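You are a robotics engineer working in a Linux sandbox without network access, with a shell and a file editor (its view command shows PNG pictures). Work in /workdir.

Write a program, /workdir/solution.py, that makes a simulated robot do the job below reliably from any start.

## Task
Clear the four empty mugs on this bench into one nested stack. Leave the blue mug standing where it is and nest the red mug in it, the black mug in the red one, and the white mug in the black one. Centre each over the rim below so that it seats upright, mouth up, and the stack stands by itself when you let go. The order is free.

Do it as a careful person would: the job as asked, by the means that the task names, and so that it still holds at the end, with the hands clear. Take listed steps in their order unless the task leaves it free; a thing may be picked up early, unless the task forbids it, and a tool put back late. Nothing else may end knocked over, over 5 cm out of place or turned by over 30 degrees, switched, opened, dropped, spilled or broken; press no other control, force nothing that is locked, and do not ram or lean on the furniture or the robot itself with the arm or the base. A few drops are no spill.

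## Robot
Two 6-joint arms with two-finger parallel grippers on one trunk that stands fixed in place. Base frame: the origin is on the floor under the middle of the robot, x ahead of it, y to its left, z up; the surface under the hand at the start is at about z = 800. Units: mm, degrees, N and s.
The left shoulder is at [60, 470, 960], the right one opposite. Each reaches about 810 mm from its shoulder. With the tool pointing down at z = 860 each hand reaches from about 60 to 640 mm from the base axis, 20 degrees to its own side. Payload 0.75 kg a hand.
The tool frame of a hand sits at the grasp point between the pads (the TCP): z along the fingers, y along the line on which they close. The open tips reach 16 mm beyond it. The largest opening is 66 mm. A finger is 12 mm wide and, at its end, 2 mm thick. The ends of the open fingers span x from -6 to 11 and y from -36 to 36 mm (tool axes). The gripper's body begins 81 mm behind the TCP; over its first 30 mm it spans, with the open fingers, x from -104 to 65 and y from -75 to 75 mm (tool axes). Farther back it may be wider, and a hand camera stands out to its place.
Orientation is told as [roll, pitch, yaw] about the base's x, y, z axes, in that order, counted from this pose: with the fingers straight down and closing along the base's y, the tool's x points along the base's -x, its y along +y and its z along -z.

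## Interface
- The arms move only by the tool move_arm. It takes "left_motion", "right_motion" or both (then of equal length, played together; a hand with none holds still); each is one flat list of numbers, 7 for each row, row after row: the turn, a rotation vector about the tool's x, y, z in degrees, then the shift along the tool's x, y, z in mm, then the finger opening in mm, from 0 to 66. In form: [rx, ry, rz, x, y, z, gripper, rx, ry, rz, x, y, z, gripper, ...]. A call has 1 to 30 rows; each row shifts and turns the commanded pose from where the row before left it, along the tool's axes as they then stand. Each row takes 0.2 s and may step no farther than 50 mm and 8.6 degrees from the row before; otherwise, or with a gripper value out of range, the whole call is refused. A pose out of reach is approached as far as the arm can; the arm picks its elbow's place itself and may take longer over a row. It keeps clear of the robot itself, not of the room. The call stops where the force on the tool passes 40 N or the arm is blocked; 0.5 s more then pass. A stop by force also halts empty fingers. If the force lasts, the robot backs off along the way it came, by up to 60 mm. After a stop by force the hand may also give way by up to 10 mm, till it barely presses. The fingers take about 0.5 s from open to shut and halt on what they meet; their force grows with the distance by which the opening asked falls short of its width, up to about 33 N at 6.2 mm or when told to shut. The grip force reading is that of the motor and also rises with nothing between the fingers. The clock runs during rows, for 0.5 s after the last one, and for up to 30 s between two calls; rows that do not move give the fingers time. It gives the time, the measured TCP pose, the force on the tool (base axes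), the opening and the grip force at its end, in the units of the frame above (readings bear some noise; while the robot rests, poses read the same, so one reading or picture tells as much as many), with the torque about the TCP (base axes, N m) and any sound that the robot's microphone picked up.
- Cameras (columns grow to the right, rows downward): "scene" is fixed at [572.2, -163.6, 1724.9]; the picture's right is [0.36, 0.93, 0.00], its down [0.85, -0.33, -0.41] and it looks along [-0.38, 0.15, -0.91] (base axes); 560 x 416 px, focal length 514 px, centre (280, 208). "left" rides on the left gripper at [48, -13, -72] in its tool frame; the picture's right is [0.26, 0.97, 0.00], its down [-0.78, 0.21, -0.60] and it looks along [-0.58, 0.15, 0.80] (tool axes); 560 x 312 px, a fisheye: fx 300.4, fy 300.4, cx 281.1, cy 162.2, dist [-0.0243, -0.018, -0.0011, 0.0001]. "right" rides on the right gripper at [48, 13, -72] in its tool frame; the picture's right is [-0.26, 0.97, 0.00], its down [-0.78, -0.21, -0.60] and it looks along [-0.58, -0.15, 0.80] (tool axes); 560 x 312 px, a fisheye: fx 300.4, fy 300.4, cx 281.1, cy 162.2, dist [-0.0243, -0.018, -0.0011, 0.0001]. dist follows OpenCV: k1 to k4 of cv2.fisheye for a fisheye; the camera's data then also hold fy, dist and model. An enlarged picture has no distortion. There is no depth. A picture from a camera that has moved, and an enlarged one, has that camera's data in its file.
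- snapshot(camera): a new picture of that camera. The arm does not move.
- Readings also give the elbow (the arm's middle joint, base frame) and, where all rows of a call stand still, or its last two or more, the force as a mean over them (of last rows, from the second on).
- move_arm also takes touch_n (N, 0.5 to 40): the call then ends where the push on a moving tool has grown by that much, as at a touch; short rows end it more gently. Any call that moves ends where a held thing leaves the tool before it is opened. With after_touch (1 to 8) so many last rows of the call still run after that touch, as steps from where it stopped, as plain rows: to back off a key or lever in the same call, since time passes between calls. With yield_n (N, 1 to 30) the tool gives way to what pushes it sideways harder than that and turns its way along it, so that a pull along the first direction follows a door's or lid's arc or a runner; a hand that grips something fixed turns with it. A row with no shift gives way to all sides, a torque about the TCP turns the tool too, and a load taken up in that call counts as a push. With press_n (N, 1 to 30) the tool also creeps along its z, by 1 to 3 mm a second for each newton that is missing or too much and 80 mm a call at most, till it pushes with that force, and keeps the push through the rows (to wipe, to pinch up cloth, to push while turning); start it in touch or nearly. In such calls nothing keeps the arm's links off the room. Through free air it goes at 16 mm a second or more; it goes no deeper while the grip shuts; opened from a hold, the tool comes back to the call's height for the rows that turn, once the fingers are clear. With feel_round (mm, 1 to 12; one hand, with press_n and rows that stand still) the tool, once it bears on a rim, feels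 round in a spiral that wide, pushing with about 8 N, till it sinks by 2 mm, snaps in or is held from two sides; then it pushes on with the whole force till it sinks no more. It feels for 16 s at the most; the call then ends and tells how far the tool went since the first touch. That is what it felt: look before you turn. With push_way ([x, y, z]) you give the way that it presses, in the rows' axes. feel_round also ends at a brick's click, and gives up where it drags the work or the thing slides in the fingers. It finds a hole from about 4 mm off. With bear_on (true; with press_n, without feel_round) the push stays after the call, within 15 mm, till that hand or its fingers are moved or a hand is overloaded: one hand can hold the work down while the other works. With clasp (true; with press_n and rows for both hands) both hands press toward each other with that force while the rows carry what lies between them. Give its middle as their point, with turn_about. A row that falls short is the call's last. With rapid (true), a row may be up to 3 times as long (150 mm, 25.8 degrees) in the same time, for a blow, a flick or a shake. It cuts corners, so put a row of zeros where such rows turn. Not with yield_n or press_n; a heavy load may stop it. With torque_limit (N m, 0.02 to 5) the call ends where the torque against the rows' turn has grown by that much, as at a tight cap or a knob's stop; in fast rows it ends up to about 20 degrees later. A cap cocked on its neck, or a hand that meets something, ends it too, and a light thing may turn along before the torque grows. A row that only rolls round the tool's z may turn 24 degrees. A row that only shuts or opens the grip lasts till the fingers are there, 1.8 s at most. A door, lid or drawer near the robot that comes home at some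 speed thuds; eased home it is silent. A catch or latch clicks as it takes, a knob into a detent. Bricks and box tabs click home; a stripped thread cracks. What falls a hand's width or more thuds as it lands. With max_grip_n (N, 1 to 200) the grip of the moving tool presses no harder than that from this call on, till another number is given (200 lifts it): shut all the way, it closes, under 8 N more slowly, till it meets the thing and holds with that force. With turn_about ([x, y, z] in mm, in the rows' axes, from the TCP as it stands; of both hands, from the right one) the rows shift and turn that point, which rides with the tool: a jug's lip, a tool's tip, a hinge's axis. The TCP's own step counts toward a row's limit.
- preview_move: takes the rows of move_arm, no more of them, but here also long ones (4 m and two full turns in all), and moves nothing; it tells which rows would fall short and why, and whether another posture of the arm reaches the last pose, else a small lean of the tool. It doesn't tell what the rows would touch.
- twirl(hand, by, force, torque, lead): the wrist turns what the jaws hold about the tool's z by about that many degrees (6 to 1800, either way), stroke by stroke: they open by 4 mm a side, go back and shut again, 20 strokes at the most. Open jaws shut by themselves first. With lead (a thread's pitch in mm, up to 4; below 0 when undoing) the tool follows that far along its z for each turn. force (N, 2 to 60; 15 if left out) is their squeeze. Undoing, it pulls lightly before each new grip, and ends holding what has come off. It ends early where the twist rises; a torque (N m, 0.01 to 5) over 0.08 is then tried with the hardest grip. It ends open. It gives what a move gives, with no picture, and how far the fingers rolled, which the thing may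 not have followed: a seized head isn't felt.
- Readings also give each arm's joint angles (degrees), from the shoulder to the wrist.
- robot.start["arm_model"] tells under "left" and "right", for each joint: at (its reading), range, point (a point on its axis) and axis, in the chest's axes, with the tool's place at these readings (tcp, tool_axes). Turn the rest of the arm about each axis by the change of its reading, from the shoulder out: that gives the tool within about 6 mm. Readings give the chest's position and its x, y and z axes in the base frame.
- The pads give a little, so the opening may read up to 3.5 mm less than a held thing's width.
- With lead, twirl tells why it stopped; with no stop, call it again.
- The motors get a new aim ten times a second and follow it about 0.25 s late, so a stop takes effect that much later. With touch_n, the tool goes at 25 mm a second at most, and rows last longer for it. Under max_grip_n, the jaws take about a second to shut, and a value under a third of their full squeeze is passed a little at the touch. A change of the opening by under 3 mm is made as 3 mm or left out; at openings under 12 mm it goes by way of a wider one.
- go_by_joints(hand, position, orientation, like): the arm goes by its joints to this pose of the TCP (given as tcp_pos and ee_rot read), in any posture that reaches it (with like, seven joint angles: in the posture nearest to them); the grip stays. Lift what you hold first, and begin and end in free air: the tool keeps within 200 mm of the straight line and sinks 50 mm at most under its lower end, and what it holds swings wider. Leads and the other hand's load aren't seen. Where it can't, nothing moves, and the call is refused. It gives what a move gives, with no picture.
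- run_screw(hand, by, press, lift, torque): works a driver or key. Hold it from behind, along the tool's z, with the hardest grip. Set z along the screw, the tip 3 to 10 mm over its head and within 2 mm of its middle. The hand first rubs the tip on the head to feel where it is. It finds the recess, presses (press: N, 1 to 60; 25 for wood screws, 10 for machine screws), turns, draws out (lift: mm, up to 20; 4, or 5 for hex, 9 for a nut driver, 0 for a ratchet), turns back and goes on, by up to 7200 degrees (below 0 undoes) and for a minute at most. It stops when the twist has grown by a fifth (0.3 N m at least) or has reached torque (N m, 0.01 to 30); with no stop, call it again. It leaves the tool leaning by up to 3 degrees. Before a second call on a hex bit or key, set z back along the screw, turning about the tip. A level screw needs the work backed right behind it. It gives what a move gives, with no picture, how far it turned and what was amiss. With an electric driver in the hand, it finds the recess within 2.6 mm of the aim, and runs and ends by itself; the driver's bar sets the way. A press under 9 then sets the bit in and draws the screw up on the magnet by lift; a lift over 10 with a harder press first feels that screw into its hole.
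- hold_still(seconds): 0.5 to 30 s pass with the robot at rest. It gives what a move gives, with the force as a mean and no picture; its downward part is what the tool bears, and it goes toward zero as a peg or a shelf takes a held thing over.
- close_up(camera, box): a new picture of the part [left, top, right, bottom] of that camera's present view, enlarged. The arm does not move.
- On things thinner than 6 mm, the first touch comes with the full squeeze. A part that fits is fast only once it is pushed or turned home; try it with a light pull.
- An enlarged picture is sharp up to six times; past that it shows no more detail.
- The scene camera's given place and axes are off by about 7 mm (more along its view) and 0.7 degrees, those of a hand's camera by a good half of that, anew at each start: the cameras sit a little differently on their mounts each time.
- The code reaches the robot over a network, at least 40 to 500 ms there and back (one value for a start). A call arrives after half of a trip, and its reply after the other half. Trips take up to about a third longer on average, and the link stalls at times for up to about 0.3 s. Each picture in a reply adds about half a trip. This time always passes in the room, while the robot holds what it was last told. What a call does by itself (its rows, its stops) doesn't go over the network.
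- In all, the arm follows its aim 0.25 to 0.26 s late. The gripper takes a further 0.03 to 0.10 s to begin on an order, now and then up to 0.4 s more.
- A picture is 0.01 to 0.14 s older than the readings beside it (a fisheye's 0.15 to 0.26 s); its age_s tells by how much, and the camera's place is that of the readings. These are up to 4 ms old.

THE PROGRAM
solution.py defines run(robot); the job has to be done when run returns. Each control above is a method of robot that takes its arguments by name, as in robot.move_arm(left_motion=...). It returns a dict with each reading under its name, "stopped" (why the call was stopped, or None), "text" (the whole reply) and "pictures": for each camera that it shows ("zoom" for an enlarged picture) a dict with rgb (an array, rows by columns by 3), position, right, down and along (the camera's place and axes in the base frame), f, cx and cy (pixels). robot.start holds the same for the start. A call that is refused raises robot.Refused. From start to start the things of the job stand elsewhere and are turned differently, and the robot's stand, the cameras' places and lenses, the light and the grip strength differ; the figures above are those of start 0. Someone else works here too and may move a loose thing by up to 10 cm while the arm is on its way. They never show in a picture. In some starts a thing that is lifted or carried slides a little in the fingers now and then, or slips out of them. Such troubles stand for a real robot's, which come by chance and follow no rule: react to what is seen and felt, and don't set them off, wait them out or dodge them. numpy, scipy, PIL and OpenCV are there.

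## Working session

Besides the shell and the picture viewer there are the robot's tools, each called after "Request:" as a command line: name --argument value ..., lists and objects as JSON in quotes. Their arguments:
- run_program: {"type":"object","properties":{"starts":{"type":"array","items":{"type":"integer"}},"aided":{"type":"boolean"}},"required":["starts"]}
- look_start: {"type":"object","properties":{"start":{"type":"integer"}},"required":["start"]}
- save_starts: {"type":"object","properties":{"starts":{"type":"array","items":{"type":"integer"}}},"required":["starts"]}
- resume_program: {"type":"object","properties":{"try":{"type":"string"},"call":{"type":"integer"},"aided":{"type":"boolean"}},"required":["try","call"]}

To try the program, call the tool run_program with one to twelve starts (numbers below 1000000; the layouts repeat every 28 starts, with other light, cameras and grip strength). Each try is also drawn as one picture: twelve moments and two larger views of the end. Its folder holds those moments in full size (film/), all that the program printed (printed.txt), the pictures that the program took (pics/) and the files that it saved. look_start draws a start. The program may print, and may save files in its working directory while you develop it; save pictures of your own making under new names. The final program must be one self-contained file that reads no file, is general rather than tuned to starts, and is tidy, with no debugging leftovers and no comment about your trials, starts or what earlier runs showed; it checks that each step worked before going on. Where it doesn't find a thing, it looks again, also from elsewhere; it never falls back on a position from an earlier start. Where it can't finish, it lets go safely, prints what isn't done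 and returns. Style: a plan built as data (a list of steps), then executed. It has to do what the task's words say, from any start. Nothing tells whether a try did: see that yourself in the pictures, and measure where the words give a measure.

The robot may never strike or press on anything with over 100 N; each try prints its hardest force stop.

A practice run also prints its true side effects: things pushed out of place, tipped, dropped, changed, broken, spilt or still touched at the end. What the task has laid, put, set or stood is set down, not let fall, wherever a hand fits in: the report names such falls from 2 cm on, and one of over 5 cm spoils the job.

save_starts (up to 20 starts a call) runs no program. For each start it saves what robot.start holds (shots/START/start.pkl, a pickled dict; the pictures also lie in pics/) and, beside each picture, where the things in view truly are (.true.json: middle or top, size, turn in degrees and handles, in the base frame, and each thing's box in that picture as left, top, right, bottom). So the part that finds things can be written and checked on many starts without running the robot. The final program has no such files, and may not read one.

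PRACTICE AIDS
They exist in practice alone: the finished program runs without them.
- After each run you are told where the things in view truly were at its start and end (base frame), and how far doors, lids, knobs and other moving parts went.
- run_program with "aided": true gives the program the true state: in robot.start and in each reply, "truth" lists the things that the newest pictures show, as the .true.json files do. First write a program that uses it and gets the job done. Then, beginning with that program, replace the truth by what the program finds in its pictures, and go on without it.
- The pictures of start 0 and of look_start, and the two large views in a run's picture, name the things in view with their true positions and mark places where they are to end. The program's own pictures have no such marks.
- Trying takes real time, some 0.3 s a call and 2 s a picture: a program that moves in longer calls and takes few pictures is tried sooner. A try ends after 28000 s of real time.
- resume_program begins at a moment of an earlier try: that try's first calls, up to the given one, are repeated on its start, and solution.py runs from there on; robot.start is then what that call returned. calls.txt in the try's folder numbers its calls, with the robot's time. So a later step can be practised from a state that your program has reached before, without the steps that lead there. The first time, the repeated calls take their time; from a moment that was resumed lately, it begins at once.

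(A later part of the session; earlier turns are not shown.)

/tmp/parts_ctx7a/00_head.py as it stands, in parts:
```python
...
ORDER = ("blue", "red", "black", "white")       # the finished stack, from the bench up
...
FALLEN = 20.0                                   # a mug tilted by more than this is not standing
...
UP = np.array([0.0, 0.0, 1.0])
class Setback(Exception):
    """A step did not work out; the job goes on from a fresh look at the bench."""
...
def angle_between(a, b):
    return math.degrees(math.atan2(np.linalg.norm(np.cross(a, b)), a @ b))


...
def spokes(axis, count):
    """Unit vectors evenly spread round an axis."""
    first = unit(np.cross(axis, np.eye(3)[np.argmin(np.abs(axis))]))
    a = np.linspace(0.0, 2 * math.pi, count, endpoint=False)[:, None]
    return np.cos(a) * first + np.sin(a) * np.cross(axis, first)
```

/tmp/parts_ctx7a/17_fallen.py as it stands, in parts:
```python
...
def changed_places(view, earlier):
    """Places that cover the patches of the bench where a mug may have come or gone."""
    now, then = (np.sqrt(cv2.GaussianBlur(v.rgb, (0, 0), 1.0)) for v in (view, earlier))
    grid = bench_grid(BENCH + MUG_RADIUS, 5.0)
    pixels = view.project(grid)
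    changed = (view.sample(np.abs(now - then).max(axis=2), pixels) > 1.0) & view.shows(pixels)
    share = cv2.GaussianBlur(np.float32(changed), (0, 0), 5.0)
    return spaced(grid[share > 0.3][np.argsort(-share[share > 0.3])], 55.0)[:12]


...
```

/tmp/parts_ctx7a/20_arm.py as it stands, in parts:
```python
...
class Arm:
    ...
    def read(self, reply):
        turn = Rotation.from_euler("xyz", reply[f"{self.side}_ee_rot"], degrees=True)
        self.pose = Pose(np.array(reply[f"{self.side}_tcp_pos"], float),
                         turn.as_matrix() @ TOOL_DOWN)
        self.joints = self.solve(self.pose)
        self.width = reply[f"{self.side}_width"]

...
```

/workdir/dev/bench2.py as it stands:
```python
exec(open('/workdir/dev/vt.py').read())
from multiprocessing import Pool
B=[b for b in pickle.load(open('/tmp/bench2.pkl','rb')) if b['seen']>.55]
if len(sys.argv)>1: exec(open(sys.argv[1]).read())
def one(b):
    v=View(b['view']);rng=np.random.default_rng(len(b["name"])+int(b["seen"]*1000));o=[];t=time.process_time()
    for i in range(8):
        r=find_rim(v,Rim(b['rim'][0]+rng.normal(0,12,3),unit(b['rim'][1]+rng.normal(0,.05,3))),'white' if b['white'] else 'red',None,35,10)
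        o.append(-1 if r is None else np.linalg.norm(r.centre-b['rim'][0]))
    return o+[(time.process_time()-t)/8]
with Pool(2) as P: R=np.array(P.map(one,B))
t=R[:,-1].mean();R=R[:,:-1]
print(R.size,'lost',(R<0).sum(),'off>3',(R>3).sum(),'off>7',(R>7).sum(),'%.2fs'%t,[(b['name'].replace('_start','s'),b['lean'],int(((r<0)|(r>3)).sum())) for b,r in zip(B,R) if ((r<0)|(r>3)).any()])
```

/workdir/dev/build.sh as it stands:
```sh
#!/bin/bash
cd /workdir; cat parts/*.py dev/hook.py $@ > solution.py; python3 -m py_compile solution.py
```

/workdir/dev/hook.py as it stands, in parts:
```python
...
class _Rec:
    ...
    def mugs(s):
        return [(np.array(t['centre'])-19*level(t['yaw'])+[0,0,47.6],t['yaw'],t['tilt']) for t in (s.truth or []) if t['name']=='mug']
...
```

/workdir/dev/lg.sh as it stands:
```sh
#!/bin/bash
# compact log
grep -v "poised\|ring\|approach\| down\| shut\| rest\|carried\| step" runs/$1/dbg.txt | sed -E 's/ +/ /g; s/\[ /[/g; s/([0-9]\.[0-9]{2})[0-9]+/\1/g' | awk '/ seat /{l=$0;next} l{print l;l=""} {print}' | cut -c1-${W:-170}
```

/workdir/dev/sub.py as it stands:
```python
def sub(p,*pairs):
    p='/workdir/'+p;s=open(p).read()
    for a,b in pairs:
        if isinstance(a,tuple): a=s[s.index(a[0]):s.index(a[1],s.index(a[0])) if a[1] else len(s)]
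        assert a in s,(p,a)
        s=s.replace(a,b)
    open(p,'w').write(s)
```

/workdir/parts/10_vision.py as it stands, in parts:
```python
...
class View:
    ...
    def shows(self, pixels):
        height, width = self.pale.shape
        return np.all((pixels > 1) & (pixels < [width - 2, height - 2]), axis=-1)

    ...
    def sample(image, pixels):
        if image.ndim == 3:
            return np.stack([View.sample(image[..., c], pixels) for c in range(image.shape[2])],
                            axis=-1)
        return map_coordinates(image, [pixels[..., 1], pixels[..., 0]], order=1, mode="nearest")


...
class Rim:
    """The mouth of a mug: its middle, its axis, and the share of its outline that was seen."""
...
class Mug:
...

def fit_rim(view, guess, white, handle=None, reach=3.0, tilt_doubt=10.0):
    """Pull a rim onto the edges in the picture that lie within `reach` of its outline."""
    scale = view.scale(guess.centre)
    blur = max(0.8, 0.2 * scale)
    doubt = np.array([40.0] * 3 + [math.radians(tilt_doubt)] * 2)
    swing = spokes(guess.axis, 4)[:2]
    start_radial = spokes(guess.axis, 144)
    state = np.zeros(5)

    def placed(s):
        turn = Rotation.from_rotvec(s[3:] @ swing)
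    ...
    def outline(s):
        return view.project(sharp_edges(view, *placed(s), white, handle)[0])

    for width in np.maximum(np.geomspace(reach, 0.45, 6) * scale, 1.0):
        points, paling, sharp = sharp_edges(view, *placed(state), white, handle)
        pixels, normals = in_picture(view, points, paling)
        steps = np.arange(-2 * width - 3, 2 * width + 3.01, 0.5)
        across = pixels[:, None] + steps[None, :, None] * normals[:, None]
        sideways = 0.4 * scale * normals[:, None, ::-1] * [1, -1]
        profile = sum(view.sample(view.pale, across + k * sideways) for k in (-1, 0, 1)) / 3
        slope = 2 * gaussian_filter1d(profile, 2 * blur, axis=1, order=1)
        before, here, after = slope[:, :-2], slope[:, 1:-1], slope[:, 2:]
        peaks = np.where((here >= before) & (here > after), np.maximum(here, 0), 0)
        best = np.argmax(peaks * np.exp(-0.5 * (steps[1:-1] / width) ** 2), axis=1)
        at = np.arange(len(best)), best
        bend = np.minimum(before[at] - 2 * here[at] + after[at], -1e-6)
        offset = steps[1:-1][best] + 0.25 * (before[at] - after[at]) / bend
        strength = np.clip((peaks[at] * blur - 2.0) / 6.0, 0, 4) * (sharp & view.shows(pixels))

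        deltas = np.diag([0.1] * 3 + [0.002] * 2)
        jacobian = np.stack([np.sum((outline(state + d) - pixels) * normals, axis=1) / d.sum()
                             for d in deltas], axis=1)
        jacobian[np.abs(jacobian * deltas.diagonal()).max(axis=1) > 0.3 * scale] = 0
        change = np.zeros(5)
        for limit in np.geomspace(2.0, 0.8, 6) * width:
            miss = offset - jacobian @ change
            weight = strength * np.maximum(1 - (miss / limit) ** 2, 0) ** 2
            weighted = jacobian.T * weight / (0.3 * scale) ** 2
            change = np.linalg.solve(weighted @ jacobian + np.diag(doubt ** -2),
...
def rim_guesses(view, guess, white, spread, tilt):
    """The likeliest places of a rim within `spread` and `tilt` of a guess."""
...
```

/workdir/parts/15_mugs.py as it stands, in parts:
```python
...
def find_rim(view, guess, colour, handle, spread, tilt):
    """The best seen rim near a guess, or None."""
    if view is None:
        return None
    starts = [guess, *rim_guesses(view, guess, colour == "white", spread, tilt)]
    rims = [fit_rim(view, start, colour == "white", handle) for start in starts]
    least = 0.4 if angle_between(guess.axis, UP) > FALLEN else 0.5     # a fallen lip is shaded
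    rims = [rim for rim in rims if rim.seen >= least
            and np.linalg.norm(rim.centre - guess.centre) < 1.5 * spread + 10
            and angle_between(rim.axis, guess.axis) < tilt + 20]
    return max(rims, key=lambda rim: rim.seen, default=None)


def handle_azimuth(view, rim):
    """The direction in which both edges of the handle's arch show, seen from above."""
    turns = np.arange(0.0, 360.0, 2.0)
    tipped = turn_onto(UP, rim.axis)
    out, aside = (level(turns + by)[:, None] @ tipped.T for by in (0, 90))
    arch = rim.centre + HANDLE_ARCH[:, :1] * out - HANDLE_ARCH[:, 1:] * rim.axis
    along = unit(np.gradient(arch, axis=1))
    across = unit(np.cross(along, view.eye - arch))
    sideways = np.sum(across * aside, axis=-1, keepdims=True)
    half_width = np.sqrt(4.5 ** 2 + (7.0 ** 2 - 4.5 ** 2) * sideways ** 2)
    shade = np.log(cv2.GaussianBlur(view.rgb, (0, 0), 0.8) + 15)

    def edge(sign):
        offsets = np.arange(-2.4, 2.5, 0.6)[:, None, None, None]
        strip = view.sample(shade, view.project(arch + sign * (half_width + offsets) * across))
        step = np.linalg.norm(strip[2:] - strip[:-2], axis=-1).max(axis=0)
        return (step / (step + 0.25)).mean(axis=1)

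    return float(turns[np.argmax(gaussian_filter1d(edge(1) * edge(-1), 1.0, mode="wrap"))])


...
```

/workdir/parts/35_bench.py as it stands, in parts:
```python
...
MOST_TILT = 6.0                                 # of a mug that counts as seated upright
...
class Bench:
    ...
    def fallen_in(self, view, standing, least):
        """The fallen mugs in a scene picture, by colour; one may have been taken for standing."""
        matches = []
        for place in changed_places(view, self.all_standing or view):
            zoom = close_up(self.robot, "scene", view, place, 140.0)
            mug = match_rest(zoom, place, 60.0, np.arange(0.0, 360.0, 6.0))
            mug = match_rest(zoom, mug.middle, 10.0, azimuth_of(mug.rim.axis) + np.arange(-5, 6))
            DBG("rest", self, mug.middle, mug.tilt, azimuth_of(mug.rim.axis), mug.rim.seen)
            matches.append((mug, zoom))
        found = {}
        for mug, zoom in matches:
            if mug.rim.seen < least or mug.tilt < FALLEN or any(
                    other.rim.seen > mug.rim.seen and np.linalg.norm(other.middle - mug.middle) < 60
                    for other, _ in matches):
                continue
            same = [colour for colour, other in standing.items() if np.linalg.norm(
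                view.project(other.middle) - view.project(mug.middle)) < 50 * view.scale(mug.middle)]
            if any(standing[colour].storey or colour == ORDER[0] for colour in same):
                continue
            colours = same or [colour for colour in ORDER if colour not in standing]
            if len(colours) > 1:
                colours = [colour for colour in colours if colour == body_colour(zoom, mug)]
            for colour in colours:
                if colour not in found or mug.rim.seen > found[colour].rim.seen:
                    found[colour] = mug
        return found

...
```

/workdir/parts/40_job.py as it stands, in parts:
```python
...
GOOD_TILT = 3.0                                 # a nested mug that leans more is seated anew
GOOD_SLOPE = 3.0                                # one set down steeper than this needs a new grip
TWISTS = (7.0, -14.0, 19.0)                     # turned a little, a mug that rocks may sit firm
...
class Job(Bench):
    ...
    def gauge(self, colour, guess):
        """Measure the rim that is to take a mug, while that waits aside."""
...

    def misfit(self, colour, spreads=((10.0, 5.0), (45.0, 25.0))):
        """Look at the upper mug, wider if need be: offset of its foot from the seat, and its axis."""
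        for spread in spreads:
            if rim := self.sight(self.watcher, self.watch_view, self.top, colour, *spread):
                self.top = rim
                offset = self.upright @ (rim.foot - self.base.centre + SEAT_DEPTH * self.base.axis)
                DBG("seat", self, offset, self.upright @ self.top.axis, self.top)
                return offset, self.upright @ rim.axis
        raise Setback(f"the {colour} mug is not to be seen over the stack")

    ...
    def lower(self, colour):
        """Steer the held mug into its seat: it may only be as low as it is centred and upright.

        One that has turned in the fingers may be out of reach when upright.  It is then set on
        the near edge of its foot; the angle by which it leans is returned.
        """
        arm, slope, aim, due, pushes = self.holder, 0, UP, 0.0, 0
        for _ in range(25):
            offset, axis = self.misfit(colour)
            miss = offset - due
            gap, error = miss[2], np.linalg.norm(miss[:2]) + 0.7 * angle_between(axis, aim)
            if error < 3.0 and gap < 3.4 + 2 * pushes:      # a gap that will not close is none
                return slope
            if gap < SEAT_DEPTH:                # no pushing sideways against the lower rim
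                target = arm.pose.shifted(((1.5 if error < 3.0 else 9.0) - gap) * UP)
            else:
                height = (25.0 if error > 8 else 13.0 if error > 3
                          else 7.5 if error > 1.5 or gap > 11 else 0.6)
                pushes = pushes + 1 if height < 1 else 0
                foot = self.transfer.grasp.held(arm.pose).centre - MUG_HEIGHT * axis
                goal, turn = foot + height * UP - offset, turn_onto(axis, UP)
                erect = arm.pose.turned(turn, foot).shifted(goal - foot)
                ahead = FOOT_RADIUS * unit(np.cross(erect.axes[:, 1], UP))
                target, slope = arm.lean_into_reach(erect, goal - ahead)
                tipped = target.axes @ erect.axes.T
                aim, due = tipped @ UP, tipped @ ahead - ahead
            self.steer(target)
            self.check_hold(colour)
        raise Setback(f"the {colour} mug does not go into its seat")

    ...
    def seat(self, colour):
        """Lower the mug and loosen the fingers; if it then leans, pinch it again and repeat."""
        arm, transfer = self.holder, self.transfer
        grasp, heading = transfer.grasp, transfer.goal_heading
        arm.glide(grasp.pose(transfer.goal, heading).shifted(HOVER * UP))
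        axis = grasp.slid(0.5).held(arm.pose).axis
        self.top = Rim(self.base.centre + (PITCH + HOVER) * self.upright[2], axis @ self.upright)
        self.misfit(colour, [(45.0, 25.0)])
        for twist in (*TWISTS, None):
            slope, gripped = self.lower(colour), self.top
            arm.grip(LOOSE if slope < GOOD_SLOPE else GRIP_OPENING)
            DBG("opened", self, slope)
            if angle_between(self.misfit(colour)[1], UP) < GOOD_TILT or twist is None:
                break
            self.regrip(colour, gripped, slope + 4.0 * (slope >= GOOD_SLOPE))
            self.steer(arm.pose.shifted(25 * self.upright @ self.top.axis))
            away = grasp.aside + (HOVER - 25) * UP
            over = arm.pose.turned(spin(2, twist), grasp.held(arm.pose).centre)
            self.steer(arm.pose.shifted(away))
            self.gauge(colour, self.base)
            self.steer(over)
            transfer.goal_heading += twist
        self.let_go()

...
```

```bash
cd /workdir && cat > /tmp/e.py <<'E'
exec(open('/workdir/dev/sub.py').read())
sub('parts/10_vision.py',
('''def fit_rim(view, guess, white, handle=None, reach=3.0, tilt_doubt=10.0):
    """Pull a rim onto the edges in the picture that lie within `reach` of its outline."""
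''','''def fit_rim(view, guess, white, handle=None, reach=3.0, tilt_doubt=10.0, muted=None):
    """Pull a rim onto the edges in the picture that lie within `reach` of its outline.

    Those on the `muted` side count only at the end, so that a finger there can't lead it astray.
    """
'''),
('''        before, here, after = slope''','''        flanks = slope[2 * len(start_radial):]
        np.abs(flanks, out=flanks)              # a shaded body may be darker than the bench
        before, here, after = slope'''),
('''
        deltas = np.diag''','''        if muted is not None and width > 0.7 * scale:
            strength *= (points - guess.centre) @ muted < 25

        deltas = np.diag'''))
sub('parts/15_mugs.py',
(('    starts = [guess, *rim_guesses','def handle_azimuth'),'''    white = colour == "white"
    starts = [guess, *rim_guesses(view, guess, white, spread, tilt)]

    def best_of(rims):
        return max((rim for rim in rims if np.linalg.norm(rim.centre - guess.centre) < 1.5 * spread + 10
                    and angle_between(rim.axis, guess.axis) < tilt + 20),
                   key=lambda rim: rim.seen, default=guess)

    rim = best_of(fit_rim(view, start, white, handle) for start in starts)
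    rim = best_of([rim, *(fit_rim(view, rim, white, handle, muted=side)
                          for side in spokes(rim.axis, 6))])
    least = 0.42 if angle_between(guess.axis, UP) > FALLEN else 0.5    # a fallen lip is in shade
    return rim if rim is not guess and rim.seen >= least else None


'''))
sub('parts/35_bench.py',
('''            if any(standing[colour].storey or colour == ORDER[0] for colour in same):
''','''            if any(standing[colour].storey or colour == ORDER[0] or mug.rim.seen < 0.66
                   for colour in same):
'''))
sub('parts/40_job.py',
('''            if angle_between(self.misfit(colour)[1], UP) < GOOD_TILT or twist is None:
                break
''','''            offset, axis = self.misfit(colour)
            if twist is None or (angle_between(axis, UP) < GOOD_TILT
                                 and np.linalg.norm(offset[:2]) < GOOD_OFFSET):
                break
'''),
('''            self.gauge(colour, self.base)
''','''            self.gauge_again(colour)
'''),
('''GOOD_SLOPE = ''','''GOOD_OFFSET = 7.0                               # so is one whose foot has moved with the lower mug
GOOD_SLOPE = '''),
('''    def misfit(self''','''    def gauge_again(self, colour):
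        """Measure it anew after the mug has stood in it, and see that it has stayed upright."""
        below, before = ORDER[ORDER.index(colour) - 1], self.base
        self.gauge(colour, before)
        shift = self.upright @ (self.base.centre - before.centre)
        mug = self.mugs[below]
        mug.rim = Rim(mug.rim.centre + shift, self.upright @ self.base.axis)
        if mug.storey and mug.tilt > MOST_TILT:
            raise Setback(f"the {below} mug has come to lean")

    def misfit(self'''))
E
python3 /tmp/e.py; sed -n '/^def find_rim/,/^def handle/p' parts/15_mugs.py; python3 dev/bench2.py; python3 dev/lyingtest.py | awk '{printf "%s:%s ", $3,$5}'; grep -h -A1 " opened" runs/0{28,29,30,32}*/dbg.txt | grep " seat" | sed 's/[][]/ /g' | awk '{printf "%d\n", sqrt($5*$5+$6*$6)}' | sort -n | uniq -c | tr '\n' ' '
```

```text
def find_rim(view, guess, colour, handle, spread, tilt):
    """The best seen rim near a guess, or None."""
    if view is None:
        return None
    white = colour == "white"
    starts = [guess, *rim_guesses(view, guess, white, spread, tilt)]

    def best_of(rims):
        return max((rim for rim in rims if np.linalg.norm(rim.centre - guess.centre) < 1.5 * spread + 10
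                    and angle_between(rim.axis, guess.axis) < tilt + 20),
                   key=lambda rim: rim.seen, default=guess)

    rim = best_of(fit_rim(view, start, white, handle) for start in starts)
    rim = best_of([rim, *(fit_rim(view, rim, white, handle, muted=side)
                          for side in spokes(rim.axis, 6))])
    least = 0.42 if angle_between(guess.axis, UP) > FALLEN else 0.5    # a fallen lip is in shade
    return rim if rim is not guess and rim.seen >= least else None


def handle_azimuth(view, rim):
464 lost 3 off>3 0 off>7 0 0.31s [('013s10:108', 35.0, 1), ('013s16:118', 25.0, 1), ('014s21:75', 45.0, 1)]
60:0.65 34:0.67 43:0.63 114:0.47 38:0.78 116:0.62 137:None 158:0.58 179:None 191:0.49 165:0.51 202:0.62 252:0.50 42:0.73 117:0.54 139:0.67 57:0.73 79:0.52 108:0.70 183:0.61 230:0.70 304:0.62 43:0.61 115:0.53 45:0.56 117:0.72 203:0.51 291:0.81      44 0      34 1      13 2       7 3       7 4       1 5       1 32 
```

```bash
cd /workdir && cat > /tmp/e.py <<'E'
exec(open('/workdir/dev/sub.py').read())
sub('parts/15_mugs.py',
(('    starts = [guess, *rim_guesses','def handle_azimuth'),'''
    def best_of(rims):
        return max(rims, key=lambda rim: rim.seen * (
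            np.linalg.norm(rim.centre - guess.centre) < 1.5 * spread + 10
            and angle_between(rim.axis, guess.axis) < tilt + 20))

    rim = best_of(fit_rim(view, start, white, handle)
                  for start in (guess, *rim_guesses(view, guess, white, spread, tilt)))
    least = 0.42 if angle_between(guess.axis, UP) > FALLEN else 0.5    # a fallen lip is in shade
    nothing = Rim(guess.centre, guess.axis, least)
    rim = best_of([nothing, rim, *(fit_rim(view, rim, white, handle, muted=side)
                                   for side in spokes(rim.axis, 6))])
    return None if rim is nothing else rim


'''))
E
python3 /tmp/e.py; python3 dev/bench2.py; sh dev/build.sh dev/drophook.py
```

```text
464 lost 3 off>3 0 off>7 0 0.34s [('013s10:108', 35.0, 1), ('013s16:118', 25.0, 1), ('014s21:75', 45.0, 1)]
```

Request:
run_program --starts '[14,3,7,18]' --aided true

```text
start 14: the program ran to its end; ended at 667 s after 311 calls; force stops 2, the hardest at 40 N; side effects: none; picture: runs/033_start14/film.png
truly, at the start (base frame, mm): mug middle [432.0, 232.0, 847.0], turned -13.0 degrees; mug middle [287.0, -59.0, 847.0], turned 15.0 degrees; mug middle [473.0, -66.0, 847.0], turned -5.0 degrees; mug middle [364.0, -292.0, 847.0], turned -118.0 degrees; rehearsal cassette middle [557.0, -200.0, 805.0], turned -89.0 degrees; blue second plug middle [552.0, 158.0, 807.0], turned 0.0 degrees; old drive middle [607.0, -360.0, 873.0], turned -90.0 degrees; blue patch lead middle [590.0, 13.0, 804.0]; blank cassette middle [647.0, -210.0, 805.0], turned -86.0 degrees; session bench purple drawer middle [406.0, -30.0, 678.0], slid to 0.0 (shut 0.0, open 340.0)
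truly, at the end (base frame, mm): mug middle [392.0, 163.0, 847.0], turned -43.0 degrees; mug middle [287.0, -59.0, 847.0], turned 15.0 degrees; mug middle [447.0, -59.0, 847.0], turned 170.0 degrees; mug middle [394.0, -265.0, 847.0], turned -122.0 degrees; red foam windscreen middle [550.0, -444.0, 837.0]
truly, parts that move: session bench purple drawer slides from 0 (shut) to 340 (open) mm: 0 at the start, 0 to 0 on the way, 0 at the end; session bench grey drawer slides from 0 (shut) to 340 (open) mm: 0 at the start, 0 to 0 on the way, 0 at the end; lead tester power switch turns from 0 (shut) to 50 (open) degrees: -0 at the start, -0 to -0 on the way, -0 at the end; cassette record key slides from 0 (shut) to 3 (open) mm: -0 at the start, -0 to -0 on the way, -0 at the end; cassette play key slides from 0 (shut) to 3 (open) mm: -0 at the start, -0 to -0 on the way, -0 at the end; lead tester test button slides from 0 (shut) to 3 (open) mm: -0 at the start, -0 to -0 on the way, -0 at the end; session bench black drawer slides from 0 (shut) to 340 (open) mm: 0 at the start, 0 to 0 on the way, 0 at the end; green microphone end plug release tab turns from 0 (shut) to 9 (open) degrees: -0 at the start, -0 to -0 on the way, -0 at the end
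Setback: practice drop
Setback: practice drop
Setback: the right arm was stopped (stopped in row 18 (right hand): the force on the tool passed its limit at 40 N (the readings are from after the stop); the commanded pose is now the measured one)
Setback: the right arm was stopped (stopped in row 18 (right hand): the force on the tool passed its limit at 40 N (the readings are from after the stop); the commanded pose is now the measured one)
Setback: practice drop

start 3: the program ran to its end; ended at 301 s after 166 calls; force stops 0; side effects: none; picture: runs/033_start3/film.png
truly, at the start (base frame, mm): mug middle [333.0, 103.0, 847.0], turned -163.0 degrees; mug middle [312.0, -75.0, 847.0], turned -177.0 degrees; mug middle [491.0, -49.0, 847.0], turned -77.0 degrees; mug middle [301.0, -258.0, 847.0], turned -23.0 degrees; rehearsal cassette middle [557.0, -200.0, 805.0], turned -89.0 degrees; old drive middle [607.0, -360.0, 873.0], turned -90.0 degrees; blue second plug middle [552.0, 158.0, 807.0], turned 0.0 degrees; red foam windscreen middle [552.0, -475.0, 835.0]; blank cassette middle [647.0, -210.0, 805.0], turned -86.0 degrees; backup drive middle [677.0, -360.0, 873.0], turned -90.0 degrees; blue patch lead middle [590.0, 13.0, 804.0]; session bench purple drawer middle [406.0, -30.0, 678.0], slid to 0.0 (shut 0.0, open 340.0)
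truly, at the end (base frame, mm): mug middle [399.0, 71.0, 847.0], turned -1.0 degrees; mug middle [312.0, -75.0, 847.0], turned -177.0 degrees; mug middle [509.0, -27.0, 847.0], turned 17.0 degrees; mug middle [334.0, -217.0, 847.0], turned -76.0 degrees; red foam windscreen middle [552.0, -475.0, 835.0]
truly, parts that move: session bench purple drawer slides from 0 (shut) to 340 (open) mm: 0 at the start, 0 to 0 on the way, 0 at the end; session bench grey drawer slides from 0 (shut) to 340 (open) mm: 0 at the start, 0 to 0 on the way, 0 at the end; television remote mute button slides from 0 (shut) to 3 (open) mm: -0 at the start, -0 to -0 on the way, -0 at the end; lead tester test button slides from 0 (shut) to 3 (open) mm: -0 at the start, -0 to -0 on the way, -0 at the end; lead tester power switch turns from 0 (shut) to 50 (open) degrees: -0 at the start, -0 to -0 on the way, -0 at the end
Setback: no drop
Setback: practice drop
Setback: practice drop

start 7: the program crashed; ended at 53 s after 31 calls; force stops 0; side effects: mug2 tipped; picture: runs/033_start7/film.png
truly, at the start (base frame, mm): mug middle [360.0, 303.0, 847.0], turned -42.0 degrees; mug middle [330.0, 65.0, 847.0], turned 153.0 degrees; mug middle [474.0, 67.0, 847.0], turned -74.0 degrees; mug middle [436.0, -154.0, 847.0], turned -91.0 degrees; blue second plug middle [552.0, 208.0, 807.0], turned 0.0 degrees; rehearsal cassette middle [557.0, -150.0, 805.0], turned -89.0 degrees; blue patch lead middle [590.0, 63.0, 804.0]; session bench purple drawer middle [406.0, 20.0, 678.0], slid to 0.0 (shut 0.0, open 340.0); blue first plug middle [627.0, 218.0, 807.0], turned 0.0 degrees; microphone lead middle [589.0, 431.0, 805.0]
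truly, at the end (base frame, mm): mug middle [360.0, 303.0, 847.0], turned -42.0 degrees; mug middle [330.0, 65.0, 847.0], turned 153.0 degrees; mug middle [474.0, 67.0, 847.0], turned -74.0 degrees; mug middle [476.0, -150.0, 831.0], turned -152.0 degrees; red foam windscreen middle [552.0, -425.0, 835.0]; television remote mute button middle [587.0, -534.0, 824.0], slid to -0.0 (shut 0.0, open 3.0)
truly, parts that move: session bench purple drawer slides from 0 (shut) to 340 (open) mm: 0 at the start, 0 to 0 on the way, 0 at the end; television remote power button slides from 0 (shut) to 3 (open) mm: -0 at the start, -0 to -0 on the way, -0 at the end; television remote mute button slides from 0 (shut) to 3 (open) mm: -0 at the start, -0 to -0 on the way, -0 at the end
Setback: practice drop
Traceback (most recent call last):
  File "solution.py", line 1801, in run
    try: _run(REC)
         ~~~~^^^^^
  File "solution.py", line 1829, in _run
    job.recover();job.survey()
                  ~~~~~~~~~~^^
  File "solution.py", line 1325, in survey
    found |= self.fallen_in(scene, self.with_stack(found), 0.55)
             ~~~~~~~~~~~~~~^^^^^^^^^^^^^^^^^^^^^^^^^^^^^^^^^^^^^
  File "solution.py", line 1265, in fallen_in
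    mug = match_rest(zoom, place, 60.0, np.arange(0.0, 360.0, 6.0))
  File "solution.py", line 473, in match_rest
    shrink = min(0.6 / view.scale(place), 1.0)
                       ^^^^^^^^^^
AttributeError: 'NoneType' object has no attribute 'scale'

start 18: the program crashed; ended at 316 s after 153 calls; force stops 0; side effects: none; picture: runs/033_start18/film.png
truly, at the start (base frame, mm): mug middle [297.0, 82.0, 847.0], turned 173.0 degrees; mug middle [356.0, -66.0, 847.0], turned -80.0 degrees; mug middle [476.0, 6.0, 847.0], turned -84.0 degrees; mug middle [354.0, -235.0, 847.0], turned 154.0 degrees; rehearsal cassette middle [557.0, -200.0, 805.0], turned -89.0 degrees; blue second plug middle [552.0, 158.0, 807.0], turned 0.0 degrees; old drive middle [607.0, -360.0, 873.0], turned -90.0 degrees; blue patch lead middle [590.0, 13.0, 804.0]; blank cassette middle [647.0, -210.0, 805.0], turned -86.0 degrees; session bench purple drawer middle [406.0, -30.0, 678.0], slid to 0.0 (shut 0.0, open 340.0); blue first plug middle [627.0, 168.0, 807.0], turned 0.0 degrees
truly, at the end (base frame, mm): mug middle [297.0, 82.0, 847.0], turned 173.0 degrees; mug middle [356.0, -66.0, 847.0], turned -80.0 degrees; mug middle [531.0, -5.0, 852.0], turned -80.0 degrees; mug middle [413.0, -267.0, 847.0], turned -54.0 degrees; red foam windscreen middle [552.0, -475.0, 835.0]; green preamp end plug middle [537.0, 552.0, 810.0], turned 0.0 degrees
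truly, parts that move: session bench purple drawer slides from 0 (shut) to 340 (open) mm: 0 at the start, 0 to 0 on the way, 0 at the end; session bench grey drawer slides from 0 (shut) to 340 (open) mm: 0 at the start, 0 to 0 on the way, 0 at the end; lead tester power switch turns from 0 (shut) to 50 (open) degrees: -0 at the start, -0 to -0 on the way, -0 at the end; television remote mute button slides from 0 (shut) to 3 (open) mm: -0 at the start, -0 to -0 on the way, -0 at the end; lead tester test button slides from 0 (shut) to 3 (open) mm: -0 at the start, -0 to -0 on the way, -0 at the end; preamp power switch turns from 0 (shut) to 50 (open) degrees: -0 at the start, -0 to -0 on the way, -0 at the end; headphone amplifier power switch turns from 0 (shut) to 50 (open) degrees: -0 at the start, -0 to -0 on the way, -0 at the end
Setback: practice drop
Setback: practice drop
Traceback (most recent call last):
  File "solution.py", line 1801, in run
    try: _run(REC)
         ~~~~^^^^^
  File "solution.py", line 1834, in _run
    getattr(job,step)(c)
    ~~~~~~~~~~~~~~~~~^^^
  File "solution.py", line 1713, in review
    self.survey()
    ~~~~~~~~~~~^^
  File "solution.py", line 1325, in survey
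    found |= self.fallen_in(scene, self.with_stack(found), 0.55)
             ~~~~~~~~~~~~~~^^^^^^^^^^^^^^^^^^^^^^^^^^^^^^^^^^^^^
  File "solution.py", line 1265, in fallen_in
    mug = match_rest(zoom, place, 60.0, np.arange(0.0, 360.0, 6.0))
  File "solution.py", line 473, in match_rest
    shrink = min(0.6 / view.scale(place), 1.0)
                       ^^^^^^^^^^
AttributeError: 'NoneType' object has no attribute 'scale'
```

```bash
cd /workdir && cat > /tmp/e.py <<'E'
exec(open('/workdir/dev/sub.py').read())
sub('parts/17_fallen.py',
('''    changed = (view.sample(np.abs(now - then).max(axis=2), pixels) > 1.0) & view.shows(pixels)
    share = cv2.GaussianBlur(np.float32(changed), (0, 0), 5.0)
''','''    changed = view.sample(np.abs(now - then).max(axis=2), pixels) > 1.0
    share = cv2.GaussianBlur(np.float32(changed), (0, 0), 5.0) * view.shows(pixels)
'''))
E
python3 /tmp/e.py; grep -n "close_up(" parts/*.py; W=170 sh dev/lg.sh 033_start14 | grep -v "true $" | sed -n '7,32p'; echo; W=170 sh dev/lg.sh 033_start18 | tail -12
```

```text
parts/20_arm.py:270:def close_up(robot, camera, view, points, margin):
parts/20_arm.py:278:    reply = robot.close_up(camera=camera, box=[float(v) for v in (*low, *high)])
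parts/35_bench.py:70:            zoom = close_up(self.robot, camera, view, rim.centre - 20 * UP, 95.0)
parts/35_bench.py:92:            zoom = close_up(self.robot, "scene", view, place, 140.0)
parts/40_job.py:77:        zoom = close_up(self.robot, arm.side, view, guess.centre, MUG_RADIUS + spread + 12)
 47 61.6 choose right 35.0 1 -10.0 -20.0 goal [380. -240. 895.] cost4.0
 59 111.9 lifted tcp [454.7 -354.4 951.6] w4.5 F[-2. 1. -12.]
 62 122.3 lean 35.0 22 tcp [405.2 -210.1 921.6] w3.9 F[-9. -13. -3.]
 62 122.3 true T:(410 -246 929 t15)
 64 126.9 lean 22.17 22 tcp [402.6 -209. 913. ] w3.9 F[2. 2. 5.]
 64 126.9 true T:(395 -246 920 t3)
 88 141.8 survey white [404 -245 895] h238 t0 red [422 248 895] h346 t0 black [459 -58 895] h354 t0 blue [271 -55 895] h14 t0 T:(404 -248 894 t0)
 98 141.8 survey white [404 -245 895] h238 t0 red [422 248 895] h346 t0 black [459 -58 895] h354 t0 blue [271 -55 895] h14 t0 
 98 141.8 choose right 15.0 -1 -10.0 10.0 goal [460. -60. 895.] cost2.3
113 218.2 lifted tcp [448.5 -96.6 918.5] w3.9 F[-1. -1. -12.]
113 218.2 DROP 317
116 227.6 SETBACK practice drop tcp [493.2 -150.1 908.6] w60.3 F[-6. -1. -8.]
134 236.8 survey white [400 -247 895] h238 t0 red [418 246 895] h346 t0 blue [267 -57 895] h14 t0 black [479 -142 839] h5 t90 T:(451 -106 878 t89)
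134 236.8 choose right 25.0 1 -10.0 100.0 goal [460. -60. 895.] cost9.6
135 285.5 SETBACK the right arm was stopped (stopped in row 18 (right hand): the force on the tool passed its limit at 40 N (the readings are from after the stop); the co
153 294.9 survey white [400 -247 895] h238 t0 red [418 246 895] h346 t0 blue [267 -57 895] h14 t0 black [479 -142 839] h5 t90 
153 294.9 choose right 25.0 1 -10.0 100.0 goal [460. -60. 895.] cost11.6
154 343.3 SETBACK the right arm was stopped (stopped in row 18 (right hand): the force on the tool passed its limit at 40 N (the readings are from after the stop); the co
171 352.6 survey white [400 -247 895] h238 t0 red [418 246 895] h346 t0 blue [267 -57 895] h14 t0 black [479 -142 839] h5 t90 
171 352.6 choose right -30.0 -1 150.0 -60.0 goal [460. -60. 895.] cost12.2
192 428.0 lifted tcp [511.1 -120.8 940.5] w7.5 F[-2. -1. -12.]
195 441.6 lean -30.0 -9 tcp [429.2 -75.5 912.9] w3.9 F[24. 17. -4.]
195 441.6 true T:(451 -45 922 t19)
197 446.1 lean -8.82 -6 tcp [432.2 -80.5 913.9] w3.6 F[24. 21. -1.]
197 446.1 true T:(464 -64 918 t2)
214 460.8 survey white [404 -249 895] h238 t0 red [422 244 895] h346 t0 black [469 -60 895] h170 t0 blue [271 -59 895] h14 t0 T:(465 -62 894 t0)

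 58 122.4 true T:(392 -249 916 t8)
 76 143.4 survey white [402 -251 895] h308 t0 black [471 22 895] h276 t0 blue [352 -50 895] h282 t0 red [314 76 895] h174 t0 T:(401 -251 894 t0)
 82 143.4 survey white [402 -251 895] h308 t0 black [471 22 895] h276 t0 blue [352 -50 895] h282 t0 red [314 76 895] h174 t0 
 82 143.4 choose left 25.0 1 -40.0 -30.0 goal [480. 20. 895.] cost3.4
 97 195.6 lifted tcp [501.9 50.9 931.1] w6.1 F[-2. 2. -13.]
 97 195.6 DROP 42
100 205.9 SETBACK practice drop tcp [523.5 111. 893.6] w60.5 F[23. -10. -9.]
115 215.8 survey white [403 -250 895] h308 t0 blue [353 -49 895] h282 t0 red [315 77 895] h174 t0 black [468 57 839] h36 t90 T:(477 10 878 t89)
115 215.8 choose left 45.0 1 130.0 0.0 goal [480. 20. 895.] cost6.3
131 269.2 lifted tcp [464.4 51.1 941. ] w5.0 F[10. -5. -10.]
134 282.6 lean 45.0 -97 tcp [486.5 56.8 915.7] w5.0 F[14. -21. -7.]
134 282.6 true T:(510 15 932 t20)
```

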